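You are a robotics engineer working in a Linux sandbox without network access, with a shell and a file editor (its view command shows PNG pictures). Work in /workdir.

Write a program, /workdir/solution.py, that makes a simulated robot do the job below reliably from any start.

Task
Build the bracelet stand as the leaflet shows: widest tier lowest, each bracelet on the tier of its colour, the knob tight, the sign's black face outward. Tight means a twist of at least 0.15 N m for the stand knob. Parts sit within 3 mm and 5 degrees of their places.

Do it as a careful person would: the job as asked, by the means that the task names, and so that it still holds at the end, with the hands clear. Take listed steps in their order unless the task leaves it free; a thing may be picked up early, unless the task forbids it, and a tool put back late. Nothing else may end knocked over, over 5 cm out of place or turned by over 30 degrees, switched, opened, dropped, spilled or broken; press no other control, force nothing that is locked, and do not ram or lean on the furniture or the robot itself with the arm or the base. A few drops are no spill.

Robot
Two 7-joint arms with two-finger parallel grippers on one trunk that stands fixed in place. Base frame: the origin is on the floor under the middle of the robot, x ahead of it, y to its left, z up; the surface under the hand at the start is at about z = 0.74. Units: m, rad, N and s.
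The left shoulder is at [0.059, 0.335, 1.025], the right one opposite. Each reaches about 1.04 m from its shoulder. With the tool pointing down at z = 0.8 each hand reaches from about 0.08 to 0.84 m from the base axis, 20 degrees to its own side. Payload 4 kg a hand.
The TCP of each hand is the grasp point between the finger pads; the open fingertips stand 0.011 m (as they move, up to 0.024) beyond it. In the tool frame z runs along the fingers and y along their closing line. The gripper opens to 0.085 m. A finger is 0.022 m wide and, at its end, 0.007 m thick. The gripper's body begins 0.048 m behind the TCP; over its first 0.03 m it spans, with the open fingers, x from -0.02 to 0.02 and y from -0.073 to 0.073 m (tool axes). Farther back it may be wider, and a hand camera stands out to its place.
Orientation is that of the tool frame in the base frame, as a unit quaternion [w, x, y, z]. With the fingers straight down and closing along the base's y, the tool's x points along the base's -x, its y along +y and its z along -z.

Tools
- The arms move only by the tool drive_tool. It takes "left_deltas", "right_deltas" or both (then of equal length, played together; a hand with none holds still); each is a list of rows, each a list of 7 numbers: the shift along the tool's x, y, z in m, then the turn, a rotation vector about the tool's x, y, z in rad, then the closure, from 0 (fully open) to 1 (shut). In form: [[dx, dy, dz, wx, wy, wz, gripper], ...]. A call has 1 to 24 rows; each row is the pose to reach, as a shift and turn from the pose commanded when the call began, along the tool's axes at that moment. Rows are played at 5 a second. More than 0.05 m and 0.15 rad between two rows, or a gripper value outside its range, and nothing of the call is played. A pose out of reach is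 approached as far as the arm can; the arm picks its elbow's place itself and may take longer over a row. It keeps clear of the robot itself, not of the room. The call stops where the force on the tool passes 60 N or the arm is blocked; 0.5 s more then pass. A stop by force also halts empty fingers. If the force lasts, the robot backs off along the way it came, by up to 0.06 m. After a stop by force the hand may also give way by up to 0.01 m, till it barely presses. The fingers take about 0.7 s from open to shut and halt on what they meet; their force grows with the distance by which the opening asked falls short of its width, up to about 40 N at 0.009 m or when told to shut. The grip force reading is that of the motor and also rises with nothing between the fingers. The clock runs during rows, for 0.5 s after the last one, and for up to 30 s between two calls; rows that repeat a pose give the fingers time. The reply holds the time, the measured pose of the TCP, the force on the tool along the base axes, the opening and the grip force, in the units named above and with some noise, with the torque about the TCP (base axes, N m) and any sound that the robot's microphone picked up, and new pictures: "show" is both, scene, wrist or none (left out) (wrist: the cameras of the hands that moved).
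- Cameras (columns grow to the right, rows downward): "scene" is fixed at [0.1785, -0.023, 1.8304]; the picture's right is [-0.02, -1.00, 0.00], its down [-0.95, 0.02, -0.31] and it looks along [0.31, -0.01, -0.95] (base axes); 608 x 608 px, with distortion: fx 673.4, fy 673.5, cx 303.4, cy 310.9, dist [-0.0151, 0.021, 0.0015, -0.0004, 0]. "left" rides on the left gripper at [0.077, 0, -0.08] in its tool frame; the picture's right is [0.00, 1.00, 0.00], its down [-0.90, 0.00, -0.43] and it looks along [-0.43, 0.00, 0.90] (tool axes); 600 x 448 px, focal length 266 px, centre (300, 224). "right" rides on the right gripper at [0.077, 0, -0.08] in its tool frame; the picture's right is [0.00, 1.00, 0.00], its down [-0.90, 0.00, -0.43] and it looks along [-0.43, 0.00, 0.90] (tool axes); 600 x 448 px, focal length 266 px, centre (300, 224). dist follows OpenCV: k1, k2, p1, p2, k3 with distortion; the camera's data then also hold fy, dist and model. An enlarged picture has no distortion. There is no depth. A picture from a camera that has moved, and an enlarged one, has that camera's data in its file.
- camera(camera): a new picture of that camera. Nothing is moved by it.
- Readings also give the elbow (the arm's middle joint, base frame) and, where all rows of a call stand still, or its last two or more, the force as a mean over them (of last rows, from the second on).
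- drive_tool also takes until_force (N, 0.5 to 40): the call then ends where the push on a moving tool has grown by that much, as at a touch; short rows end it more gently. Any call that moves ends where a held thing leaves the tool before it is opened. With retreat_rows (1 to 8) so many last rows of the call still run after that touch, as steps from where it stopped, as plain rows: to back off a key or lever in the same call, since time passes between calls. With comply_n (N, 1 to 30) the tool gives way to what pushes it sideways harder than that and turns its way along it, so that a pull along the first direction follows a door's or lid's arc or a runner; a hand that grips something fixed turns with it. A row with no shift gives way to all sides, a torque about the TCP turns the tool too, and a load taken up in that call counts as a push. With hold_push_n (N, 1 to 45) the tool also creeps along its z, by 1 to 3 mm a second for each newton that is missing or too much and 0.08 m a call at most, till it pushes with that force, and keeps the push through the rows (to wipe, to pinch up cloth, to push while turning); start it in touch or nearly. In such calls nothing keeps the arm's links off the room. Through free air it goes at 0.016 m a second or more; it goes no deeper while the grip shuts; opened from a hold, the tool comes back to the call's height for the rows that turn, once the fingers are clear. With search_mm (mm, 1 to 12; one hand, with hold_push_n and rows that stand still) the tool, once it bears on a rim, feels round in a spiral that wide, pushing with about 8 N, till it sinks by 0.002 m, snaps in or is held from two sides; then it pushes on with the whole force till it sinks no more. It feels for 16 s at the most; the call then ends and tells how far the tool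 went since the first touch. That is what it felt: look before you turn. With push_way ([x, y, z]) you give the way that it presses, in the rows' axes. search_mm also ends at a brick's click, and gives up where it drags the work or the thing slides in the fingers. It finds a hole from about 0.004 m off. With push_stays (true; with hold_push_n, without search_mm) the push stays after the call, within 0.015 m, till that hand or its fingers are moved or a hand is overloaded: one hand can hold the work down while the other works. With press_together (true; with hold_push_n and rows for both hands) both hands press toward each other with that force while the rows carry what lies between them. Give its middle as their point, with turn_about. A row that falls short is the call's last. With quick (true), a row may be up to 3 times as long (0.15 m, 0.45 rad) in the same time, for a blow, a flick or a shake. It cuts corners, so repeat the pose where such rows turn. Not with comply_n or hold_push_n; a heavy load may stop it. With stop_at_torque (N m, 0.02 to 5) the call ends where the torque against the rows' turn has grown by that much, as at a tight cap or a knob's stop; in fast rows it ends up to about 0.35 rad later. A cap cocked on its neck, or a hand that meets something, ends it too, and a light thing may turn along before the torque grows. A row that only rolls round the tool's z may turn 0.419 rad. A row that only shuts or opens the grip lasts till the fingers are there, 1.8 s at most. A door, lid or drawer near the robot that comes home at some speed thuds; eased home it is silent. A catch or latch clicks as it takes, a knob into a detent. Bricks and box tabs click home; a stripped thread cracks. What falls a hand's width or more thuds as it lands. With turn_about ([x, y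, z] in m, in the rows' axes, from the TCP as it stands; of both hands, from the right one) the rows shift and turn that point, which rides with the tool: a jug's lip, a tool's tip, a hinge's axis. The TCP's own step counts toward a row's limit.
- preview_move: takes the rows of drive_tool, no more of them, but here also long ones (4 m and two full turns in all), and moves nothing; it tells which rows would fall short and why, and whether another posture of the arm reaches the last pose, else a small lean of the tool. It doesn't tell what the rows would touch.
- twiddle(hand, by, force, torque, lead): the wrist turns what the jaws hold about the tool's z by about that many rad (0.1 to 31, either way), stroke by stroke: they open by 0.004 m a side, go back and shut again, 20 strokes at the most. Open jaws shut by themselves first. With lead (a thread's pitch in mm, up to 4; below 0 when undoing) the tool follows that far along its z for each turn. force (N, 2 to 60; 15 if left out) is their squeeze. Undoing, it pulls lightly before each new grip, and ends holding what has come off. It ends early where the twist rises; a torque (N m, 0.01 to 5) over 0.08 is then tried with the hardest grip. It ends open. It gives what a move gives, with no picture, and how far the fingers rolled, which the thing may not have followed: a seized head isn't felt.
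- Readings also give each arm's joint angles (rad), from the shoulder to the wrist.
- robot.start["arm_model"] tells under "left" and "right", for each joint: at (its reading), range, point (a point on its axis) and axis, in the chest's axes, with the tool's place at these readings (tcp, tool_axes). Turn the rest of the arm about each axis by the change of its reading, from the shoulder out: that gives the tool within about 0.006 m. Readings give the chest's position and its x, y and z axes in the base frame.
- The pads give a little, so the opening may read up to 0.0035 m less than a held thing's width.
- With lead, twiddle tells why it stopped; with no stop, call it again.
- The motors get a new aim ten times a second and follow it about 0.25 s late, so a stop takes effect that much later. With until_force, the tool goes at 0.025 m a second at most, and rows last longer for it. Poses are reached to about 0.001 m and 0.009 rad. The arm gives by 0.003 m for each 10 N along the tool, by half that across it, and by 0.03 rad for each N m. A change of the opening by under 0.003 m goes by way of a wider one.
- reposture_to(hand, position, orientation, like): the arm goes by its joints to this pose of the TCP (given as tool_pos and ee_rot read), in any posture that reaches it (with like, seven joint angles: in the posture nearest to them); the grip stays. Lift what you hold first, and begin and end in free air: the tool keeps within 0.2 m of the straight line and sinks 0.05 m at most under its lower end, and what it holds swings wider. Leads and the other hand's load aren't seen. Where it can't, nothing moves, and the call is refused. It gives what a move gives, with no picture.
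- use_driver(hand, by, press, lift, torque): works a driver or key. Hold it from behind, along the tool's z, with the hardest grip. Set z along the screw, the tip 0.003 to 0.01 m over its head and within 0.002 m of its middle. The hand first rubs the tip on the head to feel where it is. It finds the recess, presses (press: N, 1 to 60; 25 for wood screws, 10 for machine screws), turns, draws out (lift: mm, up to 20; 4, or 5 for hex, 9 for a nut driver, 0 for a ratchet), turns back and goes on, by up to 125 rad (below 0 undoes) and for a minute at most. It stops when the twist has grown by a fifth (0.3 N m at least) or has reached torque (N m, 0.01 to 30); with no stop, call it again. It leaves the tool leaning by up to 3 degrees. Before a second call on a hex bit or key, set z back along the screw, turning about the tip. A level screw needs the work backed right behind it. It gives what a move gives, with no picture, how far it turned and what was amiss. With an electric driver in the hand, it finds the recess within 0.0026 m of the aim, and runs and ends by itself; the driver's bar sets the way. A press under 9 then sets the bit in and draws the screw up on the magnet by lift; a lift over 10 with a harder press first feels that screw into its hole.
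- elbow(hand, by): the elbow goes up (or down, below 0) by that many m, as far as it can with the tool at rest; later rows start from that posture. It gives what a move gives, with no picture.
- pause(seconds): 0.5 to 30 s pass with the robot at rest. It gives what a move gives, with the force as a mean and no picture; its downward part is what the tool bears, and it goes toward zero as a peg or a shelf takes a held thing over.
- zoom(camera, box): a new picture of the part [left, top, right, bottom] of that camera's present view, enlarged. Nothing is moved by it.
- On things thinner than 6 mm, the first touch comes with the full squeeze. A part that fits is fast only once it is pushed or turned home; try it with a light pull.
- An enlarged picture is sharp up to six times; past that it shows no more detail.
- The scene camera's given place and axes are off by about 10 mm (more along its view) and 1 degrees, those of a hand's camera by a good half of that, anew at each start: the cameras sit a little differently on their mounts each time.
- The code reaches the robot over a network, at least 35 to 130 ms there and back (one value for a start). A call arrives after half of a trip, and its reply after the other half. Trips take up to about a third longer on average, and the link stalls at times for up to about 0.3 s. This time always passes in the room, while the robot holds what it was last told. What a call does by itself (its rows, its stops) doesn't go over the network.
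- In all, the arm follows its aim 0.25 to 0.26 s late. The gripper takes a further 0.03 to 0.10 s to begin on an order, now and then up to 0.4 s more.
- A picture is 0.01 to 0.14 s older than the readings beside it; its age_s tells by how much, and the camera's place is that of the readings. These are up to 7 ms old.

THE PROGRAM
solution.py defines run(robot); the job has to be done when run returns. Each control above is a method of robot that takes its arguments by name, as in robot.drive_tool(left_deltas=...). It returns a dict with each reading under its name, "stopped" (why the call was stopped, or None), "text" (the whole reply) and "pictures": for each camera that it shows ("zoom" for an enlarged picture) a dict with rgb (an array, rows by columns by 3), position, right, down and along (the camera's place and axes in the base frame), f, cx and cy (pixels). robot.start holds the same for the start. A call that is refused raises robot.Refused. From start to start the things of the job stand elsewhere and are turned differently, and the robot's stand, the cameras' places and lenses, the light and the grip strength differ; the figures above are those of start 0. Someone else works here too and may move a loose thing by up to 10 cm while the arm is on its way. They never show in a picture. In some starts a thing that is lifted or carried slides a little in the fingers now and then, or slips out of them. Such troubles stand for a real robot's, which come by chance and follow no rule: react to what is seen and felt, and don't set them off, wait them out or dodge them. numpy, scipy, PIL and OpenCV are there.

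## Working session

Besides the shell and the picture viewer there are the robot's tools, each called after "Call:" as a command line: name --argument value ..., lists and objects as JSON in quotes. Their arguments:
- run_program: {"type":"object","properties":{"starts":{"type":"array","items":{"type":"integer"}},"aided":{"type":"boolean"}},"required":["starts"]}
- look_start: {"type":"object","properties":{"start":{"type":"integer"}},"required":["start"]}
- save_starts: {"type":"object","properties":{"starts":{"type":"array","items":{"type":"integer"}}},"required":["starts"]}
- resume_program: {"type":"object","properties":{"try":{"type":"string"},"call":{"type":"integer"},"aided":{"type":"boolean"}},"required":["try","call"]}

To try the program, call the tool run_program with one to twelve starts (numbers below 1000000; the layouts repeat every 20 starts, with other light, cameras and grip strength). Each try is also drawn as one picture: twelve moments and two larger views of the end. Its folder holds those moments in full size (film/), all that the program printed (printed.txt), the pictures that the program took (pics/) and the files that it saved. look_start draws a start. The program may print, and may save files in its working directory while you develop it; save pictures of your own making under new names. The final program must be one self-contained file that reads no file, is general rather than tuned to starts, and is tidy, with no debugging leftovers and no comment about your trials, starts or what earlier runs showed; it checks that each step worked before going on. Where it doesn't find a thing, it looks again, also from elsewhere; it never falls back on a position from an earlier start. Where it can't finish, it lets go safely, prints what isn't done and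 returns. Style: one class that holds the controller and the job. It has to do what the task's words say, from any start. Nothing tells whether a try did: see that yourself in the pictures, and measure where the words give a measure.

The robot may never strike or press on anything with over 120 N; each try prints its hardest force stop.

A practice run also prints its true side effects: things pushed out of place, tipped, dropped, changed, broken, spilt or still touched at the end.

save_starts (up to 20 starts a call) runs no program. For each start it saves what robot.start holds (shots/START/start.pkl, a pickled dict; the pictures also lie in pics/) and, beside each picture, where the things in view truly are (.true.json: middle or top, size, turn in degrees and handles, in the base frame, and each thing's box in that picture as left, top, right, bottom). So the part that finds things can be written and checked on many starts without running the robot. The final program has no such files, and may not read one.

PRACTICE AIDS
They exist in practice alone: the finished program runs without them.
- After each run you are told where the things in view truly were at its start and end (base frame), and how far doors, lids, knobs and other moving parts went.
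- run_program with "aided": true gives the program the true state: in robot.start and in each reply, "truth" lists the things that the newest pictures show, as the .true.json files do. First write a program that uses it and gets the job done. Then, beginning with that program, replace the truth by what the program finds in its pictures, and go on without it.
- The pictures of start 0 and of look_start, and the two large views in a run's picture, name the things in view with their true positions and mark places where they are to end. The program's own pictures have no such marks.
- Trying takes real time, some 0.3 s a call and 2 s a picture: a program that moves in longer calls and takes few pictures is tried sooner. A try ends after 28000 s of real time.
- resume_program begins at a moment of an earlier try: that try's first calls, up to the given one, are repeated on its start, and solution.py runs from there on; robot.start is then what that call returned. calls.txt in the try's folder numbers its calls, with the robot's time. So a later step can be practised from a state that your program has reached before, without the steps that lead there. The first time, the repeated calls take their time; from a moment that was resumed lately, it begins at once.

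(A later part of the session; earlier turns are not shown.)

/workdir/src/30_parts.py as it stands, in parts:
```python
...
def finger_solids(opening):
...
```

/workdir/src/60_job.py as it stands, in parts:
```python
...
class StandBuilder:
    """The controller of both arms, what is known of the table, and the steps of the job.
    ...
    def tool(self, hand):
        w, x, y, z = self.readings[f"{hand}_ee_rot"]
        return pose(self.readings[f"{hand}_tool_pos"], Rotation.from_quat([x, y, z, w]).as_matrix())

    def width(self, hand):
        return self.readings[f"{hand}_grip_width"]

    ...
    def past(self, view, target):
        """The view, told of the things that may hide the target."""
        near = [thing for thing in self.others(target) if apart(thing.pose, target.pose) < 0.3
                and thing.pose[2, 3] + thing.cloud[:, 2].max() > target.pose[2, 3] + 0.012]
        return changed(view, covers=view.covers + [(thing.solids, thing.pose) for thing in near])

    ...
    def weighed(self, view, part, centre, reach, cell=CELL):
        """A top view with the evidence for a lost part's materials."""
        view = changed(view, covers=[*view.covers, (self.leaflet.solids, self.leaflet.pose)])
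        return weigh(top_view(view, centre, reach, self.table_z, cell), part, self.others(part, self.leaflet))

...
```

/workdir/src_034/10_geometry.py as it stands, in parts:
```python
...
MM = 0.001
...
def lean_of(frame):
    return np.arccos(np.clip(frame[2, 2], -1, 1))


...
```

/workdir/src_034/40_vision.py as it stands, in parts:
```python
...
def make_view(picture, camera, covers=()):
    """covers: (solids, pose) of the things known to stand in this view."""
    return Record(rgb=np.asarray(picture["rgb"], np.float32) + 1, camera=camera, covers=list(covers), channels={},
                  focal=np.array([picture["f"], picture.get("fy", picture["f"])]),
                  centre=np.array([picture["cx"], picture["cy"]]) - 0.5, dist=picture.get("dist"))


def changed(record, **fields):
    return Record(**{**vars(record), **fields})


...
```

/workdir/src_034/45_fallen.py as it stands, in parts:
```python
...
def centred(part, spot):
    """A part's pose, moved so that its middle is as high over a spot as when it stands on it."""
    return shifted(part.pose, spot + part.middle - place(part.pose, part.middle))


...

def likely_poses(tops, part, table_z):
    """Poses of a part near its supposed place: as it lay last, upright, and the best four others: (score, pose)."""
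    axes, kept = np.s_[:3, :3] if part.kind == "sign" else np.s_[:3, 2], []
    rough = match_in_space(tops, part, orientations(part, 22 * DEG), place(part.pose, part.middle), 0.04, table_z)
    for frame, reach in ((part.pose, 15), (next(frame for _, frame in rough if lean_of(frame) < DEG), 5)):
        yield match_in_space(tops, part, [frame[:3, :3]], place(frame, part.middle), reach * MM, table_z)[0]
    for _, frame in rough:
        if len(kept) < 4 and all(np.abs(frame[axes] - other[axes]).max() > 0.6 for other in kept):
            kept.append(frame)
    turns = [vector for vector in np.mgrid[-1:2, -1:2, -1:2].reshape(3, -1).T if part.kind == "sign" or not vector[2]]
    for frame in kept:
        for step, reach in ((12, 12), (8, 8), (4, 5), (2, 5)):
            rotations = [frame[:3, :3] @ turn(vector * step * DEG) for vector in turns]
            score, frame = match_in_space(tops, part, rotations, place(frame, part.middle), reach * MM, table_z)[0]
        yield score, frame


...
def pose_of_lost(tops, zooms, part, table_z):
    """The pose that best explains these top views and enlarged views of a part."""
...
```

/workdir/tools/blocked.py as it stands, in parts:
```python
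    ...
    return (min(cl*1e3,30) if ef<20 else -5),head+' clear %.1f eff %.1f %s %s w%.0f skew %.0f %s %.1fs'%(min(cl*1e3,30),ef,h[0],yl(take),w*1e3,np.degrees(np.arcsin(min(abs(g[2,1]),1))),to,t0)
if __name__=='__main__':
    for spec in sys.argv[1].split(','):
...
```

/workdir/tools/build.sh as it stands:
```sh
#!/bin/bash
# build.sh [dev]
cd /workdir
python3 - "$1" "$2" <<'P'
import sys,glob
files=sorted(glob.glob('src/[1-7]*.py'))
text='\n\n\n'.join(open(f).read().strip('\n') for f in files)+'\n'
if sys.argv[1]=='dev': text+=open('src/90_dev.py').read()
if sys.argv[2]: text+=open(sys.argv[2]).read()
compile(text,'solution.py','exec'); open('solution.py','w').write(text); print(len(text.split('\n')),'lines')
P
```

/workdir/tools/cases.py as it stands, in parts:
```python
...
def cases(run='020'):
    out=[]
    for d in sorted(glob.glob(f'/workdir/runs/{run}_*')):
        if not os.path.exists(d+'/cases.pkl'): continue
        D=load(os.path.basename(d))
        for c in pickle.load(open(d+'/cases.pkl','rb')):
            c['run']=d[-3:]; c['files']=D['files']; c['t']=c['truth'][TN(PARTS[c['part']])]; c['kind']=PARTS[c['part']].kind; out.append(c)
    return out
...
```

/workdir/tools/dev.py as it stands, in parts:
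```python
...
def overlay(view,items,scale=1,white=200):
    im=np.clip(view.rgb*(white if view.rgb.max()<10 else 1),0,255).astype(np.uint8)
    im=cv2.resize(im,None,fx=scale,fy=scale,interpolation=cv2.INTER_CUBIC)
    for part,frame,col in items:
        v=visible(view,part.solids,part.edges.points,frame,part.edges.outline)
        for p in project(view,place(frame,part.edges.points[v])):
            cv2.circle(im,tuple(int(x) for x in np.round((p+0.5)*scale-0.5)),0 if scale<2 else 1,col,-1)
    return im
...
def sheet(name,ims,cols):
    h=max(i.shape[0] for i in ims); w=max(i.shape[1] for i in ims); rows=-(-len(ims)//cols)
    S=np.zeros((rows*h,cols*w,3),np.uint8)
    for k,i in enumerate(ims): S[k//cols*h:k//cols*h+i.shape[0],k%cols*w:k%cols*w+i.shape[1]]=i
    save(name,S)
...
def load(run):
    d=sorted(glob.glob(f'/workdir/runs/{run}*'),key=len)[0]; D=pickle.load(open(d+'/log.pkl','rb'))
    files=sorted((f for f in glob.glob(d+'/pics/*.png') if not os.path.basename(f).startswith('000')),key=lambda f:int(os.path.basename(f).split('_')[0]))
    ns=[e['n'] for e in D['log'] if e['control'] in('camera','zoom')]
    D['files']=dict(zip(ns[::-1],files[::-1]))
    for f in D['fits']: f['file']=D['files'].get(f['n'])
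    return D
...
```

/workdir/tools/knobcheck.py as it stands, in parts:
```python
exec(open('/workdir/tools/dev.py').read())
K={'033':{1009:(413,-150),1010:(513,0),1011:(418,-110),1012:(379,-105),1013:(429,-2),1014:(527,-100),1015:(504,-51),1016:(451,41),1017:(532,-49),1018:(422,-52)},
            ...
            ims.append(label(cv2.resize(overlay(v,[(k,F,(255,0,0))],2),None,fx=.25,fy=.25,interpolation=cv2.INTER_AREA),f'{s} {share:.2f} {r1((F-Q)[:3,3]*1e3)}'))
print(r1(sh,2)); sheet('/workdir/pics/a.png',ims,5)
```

Call:
run_program --starts '[1024,1023,1026,1019]' --aided true

```text
start 1024: the program ran to its end; ended at 1710 s after 813 calls; force stops 0; side effects: none; picture: runs/035_start1024/film.png
truly, at the start (base frame, m): stand base middle [0.413, -0.097, 0.757], turned 90.0 degrees; purple tier middle [0.298, 0.22, 0.761], turned 0.0 degrees; purple sample bracelet middle [0.424, -0.482, 0.749], turned 175.0 degrees; teal tier middle [0.44, -0.3, 0.761], turned -1.0 degrees; teal sample bracelet middle [0.269, -0.127, 0.749], turned 73.0 degrees; yellow tier middle [0.366, 0.042, 0.761], turned -71.0 degrees; yellow sample bracelet middle [0.294, -0.299, 0.749], turned 94.0 degrees; pink tier middle [0.286, -0.442, 0.761], turned -157.0 degrees; pink sample bracelet middle [0.411, 0.201, 0.749], turned 85.0 degrees; white tier middle [0.575, 0.183, 0.771], turned 67.0 degrees; white sample bracelet middle [0.544, -0.435, 0.749], turned -153.0 degrees; top disc middle [0.575, -0.321, 0.749], turned 15.0 degrees; size sign middle [0.558, -0.025, 0.77], turned -90.0 degrees; stand knob middle [0.496, -0.213, 0.75], turned 6.0 degrees; bracelet stand leaflet middle [0.787, -0.185, 0.873], turned -83.0 degrees; red buckle socket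 middle [0.521, -0.573, 0.746], turned -175.0 degrees
truly, at the end (base frame, m): stand base middle [0.413, -0.097, 0.757], turned 90.0 degrees; purple tier middle [0.394, -0.097, 0.785], turned -1.0 degrees; purple sample bracelet middle [0.392, -0.096, 0.782], turned -180.0 degrees; teal tier middle [0.394, -0.097, 0.818], turned 0.0 degrees; teal sample bracelet middle [0.393, -0.097, 0.815], turned 179.0 degrees; yellow tier middle [0.393, -0.097, 0.851], turned -90.0 degrees; yellow sample bracelet middle [0.391, -0.096, 0.848], turned 178.0 degrees; pink tier middle [0.393, -0.097, 0.884], turned -89.0 degrees; pink sample bracelet middle [0.39, -0.096, 0.881], turned -179.0 degrees; white tier middle [0.393, -0.097, 0.927], turned 90.0 degrees; white sample bracelet middle [0.391, -0.097, 0.914], turned 180.0 degrees; top disc middle [0.393, -0.096, 0.938], turned 47.0 degrees; size sign middle [0.477, -0.097, 0.778], turned 90.0 degrees; stand knob middle [0.393, -0.097, 0.957], turned -117.0 degrees; red buckle socket middle [0.521, -0.573, 0.746], turned -175.0 degrees
pink tier: it has been moved
knob: it slipped out of the fingers
knob: it doesn't sit in the fingers as it should
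knob: it can't be measured where it was seen

start 1023: the program ran to its end; ended at 2505 s after 1131 calls; force stops 0; side effects: none; picture: runs/035_start1023/film.png
truly, at the start (base frame, m): stand base middle [0.53, -0.089, 0.757], turned -96.0 degrees; purple tier middle [0.493, 0.211, 0.761], turned 40.0 degrees; purple sample bracelet middle [0.536, -0.401, 0.749], turned 69.0 degrees; teal tier middle [0.538, -0.261, 0.761], turned -84.0 degrees; teal sample bracelet middle [0.346, -0.044, 0.749], turned 3.0 degrees; yellow tier middle [0.516, 0.062, 0.761], turned 100.0 degrees; yellow sample bracelet middle [0.392, -0.287, 0.749], turned -134.0 degrees; pink tier middle [0.379, -0.465, 0.761], turned 86.0 degrees; pink sample bracelet middle [0.34, 0.102, 0.749], turned 159.0 degrees; white tier middle [0.67, 0.153, 0.771], turned 54.0 degrees; white sample bracelet middle [0.76, -0.451, 0.749], turned 10.0 degrees; top disc middle [0.668, -0.271, 0.749], turned 92.0 degrees; size sign middle [0.658, -0.025, 0.77], turned -90.0 degrees; stand knob middle [0.379, -0.133, 0.75], turned -40.0 degrees
truly, at the end (base frame, m): stand base middle [0.53, -0.089, 0.757], turned -96.0 degrees; purple tier middle [0.549, -0.091, 0.785], turned 83.0 degrees; purple sample bracelet middle [0.551, -0.091, 0.782], turned -6.0 degrees; teal tier middle [0.549, -0.091, 0.818], turned -96.0 degrees; teal sample bracelet middle [0.551, -0.092, 0.815], turned -5.0 degrees; yellow tier middle [0.549, -0.091, 0.851], turned 84.0 degrees; yellow sample bracelet middle [0.55, -0.093, 0.848], turned -6.0 degrees; pink tier middle [0.549, -0.091, 0.884], turned 84.0 degrees; pink sample bracelet middle [0.55, -0.092, 0.881], turned -6.0 degrees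; white tier middle [0.549, -0.091, 0.927], turned 84.0 degrees; white sample bracelet middle [0.55, -0.091, 0.914], turned -6.0 degrees; top disc middle [0.549, -0.091, 0.938], turned 97.0 degrees; size sign middle [0.466, -0.082, 0.778], turned -96.0 degrees; stand knob middle [0.549, -0.091, 0.957], turned -180.0 degrees
yellow tier: it has been moved
knob: it can't be measured where it was seen

start 1026: the program ran to its end; ended at 2386 s after 1079 calls; force stops 0; side effects: none; picture: runs/035_start1026/film.png
truly, at the start (base frame, m): stand base middle [0.318, 0.046, 0.757], turned 94.0 degrees; purple tier middle [0.291, 0.348, 0.761], turned -86.0 degrees; purple sample bracelet middle [0.418, -0.242, 0.749], turned 123.0 degrees; teal tier middle [0.44, -0.091, 0.761], turned -90.0 degrees; teal sample bracelet middle [0.303, 0.199, 0.749], turned 1.0 degrees; yellow tier middle [0.446, 0.232, 0.761], turned -63.0 degrees; yellow sample bracelet middle [0.275, -0.123, 0.749], turned -128.0 degrees; pink tier middle [0.247, -0.316, 0.761], turned -127.0 degrees; pink sample bracelet middle [0.437, 0.381, 0.749], turned 116.0 degrees; white tier middle [0.584, 0.338, 0.771], turned 120.0 degrees; white sample bracelet middle [0.635, -0.253, 0.749], turned -3.0 degrees; top disc middle [0.556, 0.013, 0.749], turned 83.0 degrees; size sign middle [0.558, 0.125, 0.77], turned -90.0 degrees; stand knob middle [0.571, -0.179, 0.75], turned 114.0 degrees; bracelet stand leaflet middle [0.782, 0.143, 0.873], turned -85.0 degrees; red buckle socket middle [0.521, -0.423, 0.746], turned -175.0 degrees
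truly, at the end (base frame, m): stand base middle [0.318, 0.046, 0.757], turned 94.0 degrees; purple tier middle [0.298, 0.044, 0.785], turned -86.0 degrees; purple sample bracelet middle [0.296, 0.045, 0.782], turned -178.0 degrees; teal tier middle [0.298, 0.044, 0.818], turned -85.0 degrees; teal sample bracelet middle [0.297, 0.044, 0.815], turned -174.0 degrees; yellow tier middle [0.298, 0.044, 0.851], turned -85.0 degrees; yellow sample bracelet middle [0.296, 0.043, 0.848], turned -174.0 degrees; pink tier middle [0.298, 0.044, 0.884], turned -175.0 degrees; pink sample bracelet middle [0.296, 0.044, 0.881], turned -177.0 degrees; white tier middle [0.298, 0.044, 0.927], turned 95.0 degrees; white sample bracelet middle [0.296, 0.044, 0.914], turned -174.0 degrees; top disc middle [0.297, 0.044, 0.938], turned 60.0 degrees; size sign middle [0.381, 0.05, 0.778], turned 94.0 degrees; stand knob middle [0.298, 0.044, 0.957], turned 30.0 degrees; red buckle socket middle [0.521, -0.423, 0.746], turned -175.0 degrees; cuff loom bed middle [0.555, -0.7, 0.761], turned -90.0 degrees

start 1019: the program ran to its end; ended at 2163 s after 960 calls; force stops 0; side effects: none; picture: runs/035_start1019/film.png
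truly, at the start (base frame, m): stand base middle [0.557, 0.057, 0.757], turned -86.0 degrees; purple tier middle [0.437, 0.372, 0.761], turned 23.0 degrees; purple sample bracelet middle [0.591, -0.222, 0.749], turned 89.0 degrees; teal tier middle [0.581, -0.084, 0.761], turned 86.0 degrees; teal sample bracelet middle [0.4, 0.125, 0.749], turned 173.0 degrees; yellow tier middle [0.527, 0.216, 0.761], turned -94.0 degrees; yellow sample bracelet middle [0.424, -0.128, 0.749], turned 17.0 degrees; pink tier middle [0.453, -0.286, 0.761], turned -172.0 degrees; pink sample bracelet middle [0.631, 0.374, 0.749], turned 7.0 degrees; white tier middle [0.82, 0.37, 0.771], turned 81.0 degrees; white sample bracelet middle [0.716, -0.288, 0.749], turned 169.0 degrees; top disc middle [0.722, -0.093, 0.749], turned 12.0 degrees; size sign middle [0.708, 0.125, 0.77], turned -90.0 degrees; stand knob middle [0.708, 0.042, 0.75], turned -122.0 degrees
truly, at the end (base frame, m): stand base middle [0.557, 0.057, 0.757], turned -86.0 degrees; purple tier middle [0.576, 0.058, 0.785], turned 4.0 degrees; purple sample bracelet middle [0.578, 0.058, 0.782], turned 5.0 degrees; teal tier middle [0.577, 0.058, 0.818], turned 94.0 degrees; teal sample bracelet middle [0.578, 0.058, 0.815], turned 6.0 degrees; yellow tier middle [0.577, 0.058, 0.851], turned -86.0 degrees; yellow sample bracelet middle [0.579, 0.058, 0.848], turned 7.0 degrees; pink tier middle [0.577, 0.058, 0.884], turned -176.0 degrees; pink sample bracelet middle [0.58, 0.059, 0.881], turned 4.0 degrees; white tier middle [0.577, 0.058, 0.927], turned 5.0 degrees; top disc middle [0.577, 0.058, 0.938], turned 39.0 degrees; size sign middle [0.493, 0.053, 0.778], turned -86.0 degrees; stand knob middle [0.577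, 0.058, 0.957], turned 123.0 degrees
```

```bash
cd /workdir && tools/build.sh; for s in 1024 1023 1026 1019; do echo "-- $s"; sed -n '/== top disc/,$p' runs/035_start$s/dev.txt | grep -E '####|!!|==== lay|examine' | sed -E 's/^ *([0-9]+) +[0-9.]+/\1/; s/knob //; s/ tilt 0\/0//g' | cut -c1-130; done
```

```text
1939 lines
-- 1024
451 ==== lay base 45
469 examine lost True at [500 -309 753] lean 84 TRUE err [0.3 0.2 0.5] tilt 84
484 #### laid base 45 at [-29 77 13] tilt 84 base err[-0.2 0.6 -0.1] yaw-0.5
502 examine lost True at [422 -174 753] lean 84 TRUE err [-0.2 -0.5 0.5] tilt 84
536 examine lost True at [430 -318 753] lean 83 TRUE err [0.2 -0.6 0.4] tilt 84
544 !! play it slipped out of the fingers
565 examine lost False at [428 -297 751] lean 0 TRUE err [-0.6 1.2 -2.4] tilt 84
569 #### recovered setbacks 2 tilt 84 [0.734, 0.773] err[-0.4 1.2 6.1] yaw-1.0 tilt 0/84 base err[-0.2 0.6 -0.1] yaw-0.5
581 !! measure it can't be measured where it was seen
581 !! exp it can't be measured where it was seen
593 !! measure it can't be measured where it was seen
593 !! exp it can't be measured where it was seen
605 !! measure it can't be measured where it was seen
605 !! exp it can't be measured where it was seen
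623 !! measure_held it doesn't sit in the fingers as it should
637 !! measure it can't be measured where it was seen
672 examine lost True at [470 -310 753] lean 83 TRUE err [0.3 0.2 0.4] tilt 84
707 examine lost False at [470 -310 751] lean 0 TRUE err [0.5 -0.4 0.6] tilt 0
-- 1023
442 ==== lay base 135
460 examine lost True at [470 -294 754] lean 90 TRUE err [-0.5 0.1 -0.0] tilt 90
475 #### laid base 135 at [15 -78 14] tilt 84 base err[0.1 -0.9 -0.8] yaw-0.3
494 examine lost True at [555 -171 753] lean 83 TRUE err [-0.1 -0.3 0.5] tilt 84
527 examine lost True at [555 -316 754] lean 85 TRUE err [-0.2 -0.2 0.6] tilt 84
559 examine lost False at [560 -310 750] lean 0 TRUE err [-0.3 0.4 0.2] tilt 0
563 #### recovered setbacks 1 tilt 0 [0.74, 0.761] err[-0.4 0.2 -0.3] yaw-7.4 base err[0.1 -0.9 -0.8] yaw-0.3
587 ==== lay base 60
605 examine lost True at [564 -317 754] lean 83 TRUE err [-0.3 -0.4 0.8] tilt 84
621 #### laid base 60 at [-12 -75 14] tilt 84 base err[0.1 -0.9 -0.8] yaw-0.3
640 examine lost True at [530 -165 753] lean 86 TRUE err [0.8 -0.2 -0.3] tilt 84
673 examine lost True at [501 -309 754] lean 92 TRUE err [-0.1 -0.0 -0.5] tilt 90
708 examine lost False at [500 -300 750] lean 0 TRUE err [-0.1 -0.2 0.2] tilt 0
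712 #### recovered setbacks 1 tilt 0 [0.74, 0.761] err[-0.2 -0.5 -0.3] yaw-5.4 base err[0.1 -0.9 -0.8] yaw-0.3
739 ==== lay top 141.44935520007795
757 examine lost True at [491 -294 754] lean 88 TRUE err [-0.5 0.0 -0.2] tilt 90
773 #### laid top 141.44935520007795 at [-56 40 39] tilt 90 base err[0.1 -0.9 -0.8] yaw-0.3
792 examine lost True at [498 -47 778] lean 89 TRUE err [-0.1 -0.6 -0.2] tilt 90
826 examine lost True at [517 113 753] lean 89 TRUE err [-0.4 -0.5 -0.7] tilt 90
859 examine lost False at [520 121 750] lean 0 TRUE err [-0.0 0.0 0.2] tilt 0
864 #### recovered setbacks 1 tilt 0 [0.74, 0.761] err[-0.1 0.0 -0.3] yaw+1.0 base err[0.1 -0.9 -0.8] yaw-0.3
889 ==== lay base 98.78875357265713
907 examine lost True at [520 129 753] lean 83 TRUE err [-0.4 0.1 -0.0] tilt 84
924 #### laid base 98.78875357265713 at [13 80 15] tilt 90 base err[0.1 -0.9 -0.8] yaw-0.3
942 examine lost False at [573 -14 750] lean 0 TRUE err [1.7 0.0 -3.8] tilt 90
947 !! measure it can't be measured where it was seen
968 examine lost True at [571 -14 753] lean 42 TRUE err [0.1 -0.4 -0.8] tilt 90
1000 examine lost True at [512 115 753] lean 53 TRUE err [0.2 0.2 -0.5] tilt 52
1032 examine lost False at [521 120 750] lean 0 TRUE err [0.6 -0.3 0.2] tilt 0
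1037 #### recovered setbacks 2 tilt 0 [0.74, 0.761] err[0.5 -0.1 -0.3] yaw+6.0 base err[0.1 -0.9 -0.8] yaw-0.3
-- 1026
427 ==== lay base 150
445 examine lost True at [550 -161 753] lean 83 TRUE err [-0.3 -0.1 -0.0] tilt 84
462 #### laid base 150 at [-12 80 13] tilt 84 base err[0.5 0.4 -0.4] yaw+0.3
483 examine lost True at [319 -34 753] lean 83 TRUE err [0.6 0.1 0.0] tilt 84
517 examine lost True at [379 -166 753] lean 85 TRUE err [-0.0 0.1 0.1] tilt 84
552 examine lost False at [370 -170 750] lean 0 TRUE err [0.4 -0.3 0.2] tilt 0
557 #### recovered setbacks 1 tilt 0 [0.74, 0.761] err[0.1 0.0 -0.3] yaw-7.5 base err[0.5 0.4 -0.4] yaw+0.3
582 ==== lay base 70
600 examine lost True at [363 -176 753] lean 83 TRUE err [-0.9 0.3 -0.2] tilt 84
616 #### laid base 70 at [-47 79 13] tilt 84 base err[0.5 0.4 -0.4] yaw+0.3
635 examine lost True at [352 -30 753] lean 82 TRUE err [-0.4 -0.0 -0.0] tilt 84
667 examine lost True at [377 -164 753] lean 83 TRUE err [0.2 0.4 -0.1] tilt 84
699 examine lost False at [380 -170 750] lean 0 TRUE err [-0.2 -0.5 0.2] tilt 0
704 #### recovered setbacks 1 tilt 0 [0.74, 0.761] err[-0.1 -0.2 -0.3] yaw+3.0 base err[0.5 0.4 -0.4] yaw+0.3
729 ==== lay top 76.65246976467441
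747 examine lost True at [389 -168 753] lean 83 TRUE err [0.7 0.1 -0.4] tilt 84
762 #### laid top 76.65246976467441 at [-42 53 37] tilt 84 base err[0.5 0.4 -0.4] yaw+0.3
780 examine lost True at [345 -5 777] lean 84 TRUE err [-0.2 0.4 -0.3] tilt 84
813 examine lost False at [372 -169 750] lean 0 TRUE err [0.2 -0.3 0.2] tilt 0
818 #### recovered setbacks 1 tilt 0 [0.74, 0.761] err[0.0 -0.2 -0.3] yaw+5.0 base err[0.5 0.4 -0.4] yaw+0.3
843 ==== lay base 51.244324138320344
861 examine lost True at [459 -160 753] lean 89 TRUE err [-0.1 0.3 -0.6] tilt 90
877 #### laid base 51.244324138320344 at [-18 85 14] tilt 90 base err[0.5 0.4 -0.4] yaw+0.3
898 examine lost True at [324 -38 754] lean 90 TRUE err [0.2 -0.1 -0.5] tilt 90
929 examine lost True at [376 -179 754] lean 90 TRUE err [0.4 -0.0 -0.3] tilt 90
960 examine lost False at [371 -170 750] lean 0 TRUE err [-0.3 -0.5 0.2] tilt 0
965 #### recovered setbacks 1 tilt 0 [0.74, 0.761] err[-0.5 -0.3 -0.3] yaw+1.0 base err[0.5 0.4 -0.4] yaw+0.3
-- 1019
417 ==== lay base 30
435 examine lost True at [609 -169 754] lean 82 TRUE err [-0.2 0.1 0.8] tilt 84
450 #### laid base 30 at [5 -77 14] tilt 84 base err[1.0 -0.9 -0.8] yaw+0.2
471 examine lost True at [588 -20 753] lean 85 TRUE err [-0.1 -0.5 0.3] tilt 84
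503 examine lost True at [585 -167 754] lean 83 TRUE err [0.1 -0.4 0.6] tilt 84
536 examine lost False at [580 -160 750] lean 0 TRUE err [0.2 0.2 0.4] tilt 0
541 #### recovered setbacks 1 tilt 0 [0.74, 0.761] err[0.5 -0.0 -0.1] yaw+3.0 base err[1.0 -0.9 -0.8] yaw+0.2
567 ==== lay base 110
585 examine lost True at [570 -155 754] lean 88 TRUE err [-0.5 0.6 -0.4] tilt 90
602 #### laid base 110 at [18 81 14] tilt 84 base err[1.0 -0.9 -0.8] yaw+0.2
621 examine lost True at [589 139 753] lean 82 TRUE err [0.1 -0.3 -0.0] tilt 84
654 examine lost True at [567 279 753] lean 83 TRUE err [0.2 0.4 -0.3] tilt 84
685 examine lost False at [570 269 750] lean 0 TRUE err [0.2 0.4 0.4] tilt 0
689 #### recovered setbacks 1 tilt 0 [0.74, 0.761] err[0.6 -0.1 -0.1] yaw+4.0 base err[1.0 -0.9 -0.8] yaw+0.2
717 ==== lay holder 62.74126207115489
735 examine lost True at [559 269 753] lean 90 TRUE err [0.4 -0.6 -0.6] tilt 90
749 #### laid holder 62.74126207115489 at [135 128 14] tilt 84 base err[1.0 -0.9 -0.8] yaw+0.2
769 examine lost True at [703 195 753] lean 83 TRUE err [0.5 0.1 -0.1] tilt 84
801 examine lost True at [570 278 753] lean 83 TRUE err [-0.5 0.2 -0.2] tilt 84
848 examine lost False at [570 269 750] lean 0 TRUE err [0.2 0.4 0.4] tilt 0
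852 #### recovered setbacks 1 tilt 0 [0.74, 0.761] err[0.3 0.4 -0.1] yaw+3.0 base err[1.0 -0.9 -0.8] yaw+0.2
867 !! pick it has been moved
867 !! exp it has been moved
```

```bash
cd /workdir; grep -E '^ (565|569|577|581) ' runs/035_start1024/dev.txt | cut -c1-150; grep -E '^ (942|968) ' runs/035_start1023/dev.txt | cut -c1-150
cat > tools/knobpose.py <<'E'
exec(open('/workdir/tools/dev.py').read())
import re,sys
from multiprocessing import Pool
def cases(run):
    out=[]
    for d in sorted(glob.glob(f'/workdir/runs/{run}_*')):
        spot=None
        for l in open(d+'/dev.txt'):
            m=re.match(r' *(\d+) .* trace knob at \[(.*)\]',l)
            if m: spot=np.array(m[2].split(),float)*MM
            m=re.match(r' *(\d+) .* examine knob .* tilt (\d+)',l)
            if m: out.append((os.path.basename(d),int(m[1]),spot,int(m[2])))
    return out
@lru_cache
def loaded(d): return load(d),pickle.load(open(glob.glob(f'/workdir/runs/{d}/state_*.pkl')[0],'rb'))
def setting(c):
    d,n,spot,tilt=c; D,S=loaded(d); V=S['vars']; b=StandBuilder(Record(start=S['start']))
    for k in ('mount','table_z'): setattr(b,k,V[k])
    for t,o in zip(b.things,V['things']): t.pose,t.mounted=o.pose,o.mounted
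    guess=changed(b.knob,pose=centred(b.knob,spot),lost=True); views,zooms=[],[]
    for e in [e for e in D['log'] if e['n']<=n and e['control']=='zoom'][-3:]:
        h=e['args']['camera']
        for q in D['log'][e['n']-6:e['n']]: b.readings.update(q['reply'])
        def pic(n): f=D['files'][n]; j=json.load(open(f[:-4]+'.json')); j['rgb']=cv2.imread(f)[...,::-1]; return j
        v=make_view(pic(e['n']-1),b.tool(h)@b.mount[h],[(finger_solids(b.width(h)),b.tool(h))]); views.append(v)
        zooms.append(b.past(make_view(pic(e['n']),v.camera,v.covers),guess))
    return b,guess,views,zooms
_fit=fit
def one(c):
    global fit
    b,guess,views,zooms=setting(c); part=b.knob; log=[]
    def fit(*a): r=_fit(*a); log.append(r); return r
    tops=[b.weighed(v,part,c[2]+part.middle,0.049,0.7*MM) for v in views]; sc=[]
    lp=likely_poses
    def spy(*a):
        for s,f in lp(*a): sc.append(s); yield s,f
    globals()['likely_poses']=spy
    try: F=pose_of_lost(tops,zooms,guess,b.table_z)
    except RuntimeError: F=guess.pose
    globals()['likely_poses']=lp
    lean=np.degrees(lean_of(F))
    return abs(lean-c[3])<12,'%s %d true %d got %.0f | '%(c[0][-4:],c[1],c[3],lean)+' '.join('%.0f:%.0f/%.2f'%(np.degrees(lean_of(f)),s,sh) for s,(f,sh) in zip(sc,log)),[cv2.resize(overlay(z,[(part,F,(255,0,0))],2),None,fx=.4,fy=.4,interpolation=cv2.INTER_AREA) for z in zooms]
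if __name__=='__main__':
    C=cases('035')
    if len(sys.argv)>1: C=[c for c in C if str(c[1]) in sys.argv[1].split(',')]
    R=Pool(2).map(one,C)
    for r in R: print('  ' if r[0] else 'XX',r[1])
    bad=[i for r in R if not r[0] or len(sys.argv)>1 for i in r[2]]
    if bad: sheet('/workdir/pics/a.png',bad[:12],3)
E
time python tools/knobpose.py
```

```text
 565 1038.1    fit knob pic 552 share 0.32 moved [1.3 1.1 0.2] err[1.1 11.9 18.5] yaw-7.0 tilt 86/84
 565 1038.1    fit knob pic 552 share 0.53 moved [0.1 -0.5 -0.3] err[-0.4 0.5 7.3] yaw-1.0 tilt 4/84
 565 1038.1    fit knob pic 552 share 0.52 moved [0.7 -0.0 -0.1] err[-1.0 0.3 7.3] yaw-0.1 tilt 6/84
 565 1038.1    fit knob pic 552 share 0.32 moved [0.6 0.5 -0.2] err[0.1 12.2 18.9] yaw-2.1 tilt 88/84
 565 1038.1    fit knob pic 552 share 0.38 moved [-0.4 -0.9 0.2] err[-9.4 6.1 17.8] yaw-1.4 tilt 81/84
 565 1038.1    fit knob pic 552 share 0.48 moved [0.4 -0.7 -0.1] err[-6.9 -2.8 11.7] yaw-1.0 tilt 42/84
 565 1038.1 examine knob lost False at [428 -297 751] lean 0 TRUE err [-0.6 1.2 -2.4] tilt 84
 565 1038.1 plan knob: right yaw -70 lean 0 seat -165
 569 1048.2    fit knob pic 569 share 0.40 moved [-0.2 -0.3 -0.0] err[-0.4 1.2 6.1] yaw-1.0 tilt 0/84
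 569 1048.2 measure knob err[-0.4 1.2 6.1] yaw-1.0 tilt 0/84
 569 1048.2 #### recovered knob setbacks 2 tilt 84 [0.734, 0.773] err[-0.4 1.2 6.1] yaw-1.0 tilt 0/84 base err[-0.2 0.6 -0.1] yaw-0.5 tilt 0/0
 581 1070.8    fit knob pic 581 share 0.31 moved [-0.1 0.6 -0.0] err[-0.1 3.2 6.1] yaw-1.0 tilt 0/84
 581 1070.8 !! measure it can't be measured where it was seen
 581 1070.8 !! exp it can't be measured where it was seen
 942 1923.1    fit knob pic 931 share 0.36 moved [0.7 0.1 1.5] err[-10.0 1.7 16.6] yaw-6.7 tilt 90/90
 942 1923.1    fit knob pic 931 share 0.50 moved [0.2 0.3 0.4] err[1.2 -0.7 3.6] yaw+7.0 tilt 5/90
 942 1923.1    fit knob pic 931 share 0.38 moved [0.9 0.8 0.5] err[1.9 3.8 5.1] yaw-6.0 tilt 18/90
 942 1923.1    fit knob pic 931 share 0.43 moved [-0.3 0.5 1.6] err[4.3 -8.4 11.1] yaw-0.2 tilt 56/90
 942 1923.1    fit knob pic 931 share 0.36 moved [0.1 0.9 1.2] err[4.7 -2.4 6.1] yaw+2.2 tilt 27/90
 942 1923.1    fit knob pic 931 share 0.32 moved [1.0 1.4 -0.2] err[11.8 -3.2 15.3] yaw+3.0 tilt 87/90
 942 1923.1 examine knob lost False at [573 -14 750] lean 0 TRUE err [1.7 0.0 -3.8] tilt 90
 942 1923.1 plan knob: left yaw -90 lean 24 seat 0
 968 1986.6    fit knob pic 956 share 0.38 moved [0.4 0.8 2.2] err[1.4 -0.2 3.9] yaw+7.0 tilt 2/90
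 968 1986.6    fit knob pic 956 share 0.38 moved [0.4 0.3 2.1] err[1.4 -0.2 3.9] yaw+7.0 tilt 3/90
 968 1986.6    fit knob pic 956 share 0.48 moved [0.3 -0.5 -0.2] err[2.6 6.1 7.4] yaw-5.2 tilt 42/90
 968 1986.6    fit knob pic 956 share 0.41 moved [1.1 -0.0 0.6] err[3.0 4.6 6.0] yaw-6.1 tilt 27/90
 968 1986.6    fit knob pic 956 share 0.34 moved [0.7 0.3 0.3] err[6.3 -6.8 10.3] yaw+0.4 tilt 61/90
 968 1986.6    fit knob pic 956 share 0.40 moved [-0.4 0.7 0.1] err[-3.6 -7.3 8.8] yaw+6.8 tilt 53/90
 968 1986.6 examine knob lost True at [571 -14 753] lean 42 TRUE err [0.1 -0.4 -0.8] tilt 90
 968 1986.6 plan_turning knob: right yaw -111 lean 10 width 28 -> rest 19
   1019 435 true 84 got 81 | 2:3391/0.36 2:3416/0.35 81:3658/0.82 82:3544/0.27 30:3449/0.37 42:3552/0.51
   1019 471 true 84 got 83 | 5:4056/0.52 3:4067/0.53 83:4120/0.78 62:4060/0.36 7:4077/0.50 78:4007/0.36
   1019 503 true 84 got 82 | 4:3266/0.35 4:3272/0.34 82:3602/0.75 45:3460/0.52 44:3378/0.33 93:3486/0.31
   1019 536 true 0 got 1 | 1:3899/0.69 1:3954/0.69 2:3956/0.68 43:3860/0.46 42:3869/0.45 44:3869/0.45
   1019 585 true 90 got 88 | 3:3379/0.34 3:3404/0.38 88:3795/0.68 88:3540/0.26 87:3661/0.64 39:3464/0.42
   1019 621 true 84 got 82 | 3:4473/0.43 3:4479/0.41 5:4482/0.37 82:4507/0.83 56:4472/0.41 87:4362/0.39
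   1019 654 true 84 got 82 | 4:3304/0.46 4:3323/0.45 91:3600/0.37 29:3377/0.30 71:3481/0.23 82:3800/0.77
   1019 685 true 0 got 1 | 1:4142/0.77 1:4231/0.77 1:4268/0.76 43:4003/0.42 43:4039/0.41 49:4032/0.43
   1019 735 true 90 got 90 | 3:3882/0.29 2:3903/0.36 45:4043/0.47 91:4023/0.27 90:4271/0.87 38:4035/0.45
   1019 769 true 84 got 83 | 1:3779/0.38 1:3808/0.40 43:3892/0.38 83:3983/0.81 53:3857/0.43 23:3839/0.36
XX 1019 801 true 84 got 53 | 2:3569/0.30 2:3583/0.31 53:3897/0.45 94:3764/0.27 32:3665/0.38 51:3682/0.38
   1019 848 true 0 got 3 | 2:4163/0.73 3:4229/0.74 3:4259/0.73 160:3966/0.29 43:4036/0.40 45:4001/0.40
   1023 460 true 90 got 90 | 2:3842/0.37 2:3854/0.34 49:3980/0.44 90:4228/0.87 95:3945/0.32 45:3951/0.37
XX 1023 494 true 84 got 60 | 3:2954/0.43 3:2972/0.43 60:3057/0.50 90:3031/0.35 30:3010/0.41 30:2995/0.48
   1023 527 true 84 got 84 | 5:2980/0.42 5:3020/0.43 81:3193/0.26 50:3160/0.39 84:3369/0.79 35:3090/0.38
   1023 559 true 0 got 2 | 1:4226/0.72 1:4264/0.71 2:4262/0.72 138:3954/0.33 72:4051/0.32 72:4048/0.38
   1023 605 true 84 got 83 | 1:2966/0.36 1:2973/0.37 83:3172/0.82 74:3026/0.34 38:3069/0.43 50:3050/0.39
   1023 640 true 84 got 87 | 6:4261/0.51 5:4265/0.56 87:4444/0.56 14:4307/0.52 62:4320/0.37 75:4236/0.37
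   1023 673 true 90 got 92 | 2:3779/0.36 2:3817/0.38 92:4299/0.80 82:3999/0.33 76:3885/0.32 97:3914/0.31
   1023 708 true 0 got 3 | 3:4289/0.79 3:4321/0.78 3:4326/0.78 42:4194/0.43 35:4181/0.47 71:4073/0.35
   1023 757 true 90 got 86 | 1:3623/0.37 1:3644/0.34 86:4028/0.71 89:3770/0.28 42:3753/0.41 36:3726/0.41
   1023 792 true 90 got 89 | 1:3370/0.40 2:3394/0.42 94:3516/0.33 44:3449/0.52 89:3726/0.78 84:3482/0.37
   1023 826 true 90 got 89 | 3:3864/0.49 3:3882/0.49 89:4345/0.78 81:4086/0.25 131:3888/0.36 75:3865/0.34
   1023 859 true 0 got 2 | 2:4378/0.77 2:4413/0.80 2:4442/0.77 45:4254/0.48 45:4153/0.41 42:4168/0.40
   1023 907 true 84 got 82 | 4:3759/0.37 4:3779/0.35 82:4198/0.79 94:3954/0.31 42:4031/0.51 37:3927/0.52
XX 1023 942 true 90 got 5 | 5:4211/0.50 5:4215/0.50 10:4228/0.39 57:4226/0.41 27:4220/0.37 89:4135/0.31
XX 1023 968 true 90 got 35 | 2:4185/0.39 2:4192/0.37 27:4256/0.43 35:4275/0.46 60:4222/0.33 53:4236/0.39
   1023 1000 true 52 got 53 | 3:4154/0.51 3:4222/0.52 32:4256/0.44 53:4365/0.63 45:4253/0.37 92:4181/0.31
   1023 1032 true 0 got 2 | 1:4344/0.73 1:4409/0.72 2:4429/0.74 43:4160/0.40 44:4230/0.44 66:4079/0.30
   1024 469 true 84 got 85 | 3:2574/0.36 2:2584/0.35 85:3130/0.71 94:2883/0.28 89:2853/0.30 106:2816/0.33
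   1024 502 true 84 got 84 | 1:4232/0.42 2:4244/0.42 84:4454/0.81 25:4292/0.34 79:4128/0.26 39:4185/0.42
   1024 536 true 84 got 83 | 2:4003/0.40 2:4059/0.40 83:4254/0.80 41:4167/0.47 39:4183/0.52 30:4086/0.42
XX 1024 565 true 84 got 4 | 4:4182/0.53 4:4239/0.53 89:4184/0.31 31:4227/0.38 79:4208/0.37 42:4257/0.47
   1024 672 true 84 got 83 | 4:4001/0.51 4:4042/0.50 83:4412/0.84 82:4127/0.30 39:4093/0.41 38:4109/0.38
   1024 707 true 0 got 1 | 2:4319/0.82 2:4371/0.82 1:4376/0.83 44:4135/0.45 43:4127/0.41 151:3975/0.30
   1026 445 true 84 got 83 | 2:2813/0.28 1:2819/0.27 83:3022/0.78 13:2875/0.31 82:2877/0.71 131:2700/0.27
   1026 483 true 84 got 82 | 4:3587/0.35 4:3600/0.35 82:3865/0.81 92:3704/0.36 52:3732/0.38 42:3627/0.34
   1026 517 true 84 got 83 | 1:3025/0.34 3:3060/0.31 83:3575/0.67 91:3353/0.31 71:3470/0.32 45:3221/0.36
   1026 552 true 0 got 2 | 2:4171/0.74 2:4208/0.75 2:4243/0.74 33:4054/0.46 44:4109/0.43 44:4046/0.43
   1026 600 true 84 got 83 | 4:3469/0.42 4:3507/0.41 83:4008/0.78 88:3820/0.34 74:3657/0.28 68:3759/0.28
   1026 635 true 84 got 82 | 3:3834/0.39 3:3876/0.40 82:4114/0.83 25:3941/0.44 82:4048/0.82 92:3953/0.38
   1026 667 true 84 got 83 | 0:3702/0.35 1:3729/0.34 83:4036/0.78 86:3991/0.47 48:3878/0.42 41:3829/0.35
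   1026 699 true 0 got 3 | 2:4234/0.72 2:4238/0.72 3:4270/0.76 46:4146/0.45 43:4058/0.39 36:4085/0.43
   1026 747 true 84 got 84 | 2:2813/0.31 2:2822/0.31 84:3375/0.68 91:3094/0.25 41:2982/0.37 39:2955/0.31
   1026 780 true 84 got 84 | 2:3321/0.41 2:3336/0.41 84:3742/0.83 60:3577/0.34 79:3556/0.30 83:3597/0.84
   1026 813 true 0 got 2 | 1:4188/0.71 1:4220/0.70 2:4224/0.71 85:4050/0.31 87:4074/0.34 45:4143/0.44
   1026 861 true 90 got 89 | 4:3591/0.37 4:3595/0.38 89:3964/0.81 48:3819/0.52 36:3722/0.41 87:3720/0.45
   1026 898 true 90 got 90 | 2:4268/0.40 2:4279/0.41 90:4442/0.83 18:4305/0.50 88:4335/0.74 79:4323/0.39
   1026 929 true 90 got 88 | 4:3636/0.41 4:3664/0.42 88:4036/0.73 50:3694/0.30 49:3763/0.35 92:3735/0.38
   1026 960 true 0 got 2 | 2:4188/0.72 2:4267/0.73 2:4274/0.73 44:4148/0.46 152:3942/0.32 92:4074/0.30
real	2m27.217s
user	4m20.537s
sys	0m1.104s
```

```bash
cd /workdir && ls && wc -l src/* solution.py && awk 'length>120' solution.py | wc -l
```

```text
exp
pics
runs
shots
solution.py
src
src_018
src_019
src_020
src_021
src_029
src_030
src_031
src_033
src_034
src_before_peck
start0
tools
   120 src/10_geometry.py
    98 src/20_shapes.py
   155 src/30_parts.py
   361 src/40_vision.py
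   119 src/45_fallen.py
   290 src/50_plan.py
   793 src/60_job.py
   129 src/90_dev.py
  1938 solution.py
  4003 total
0
```

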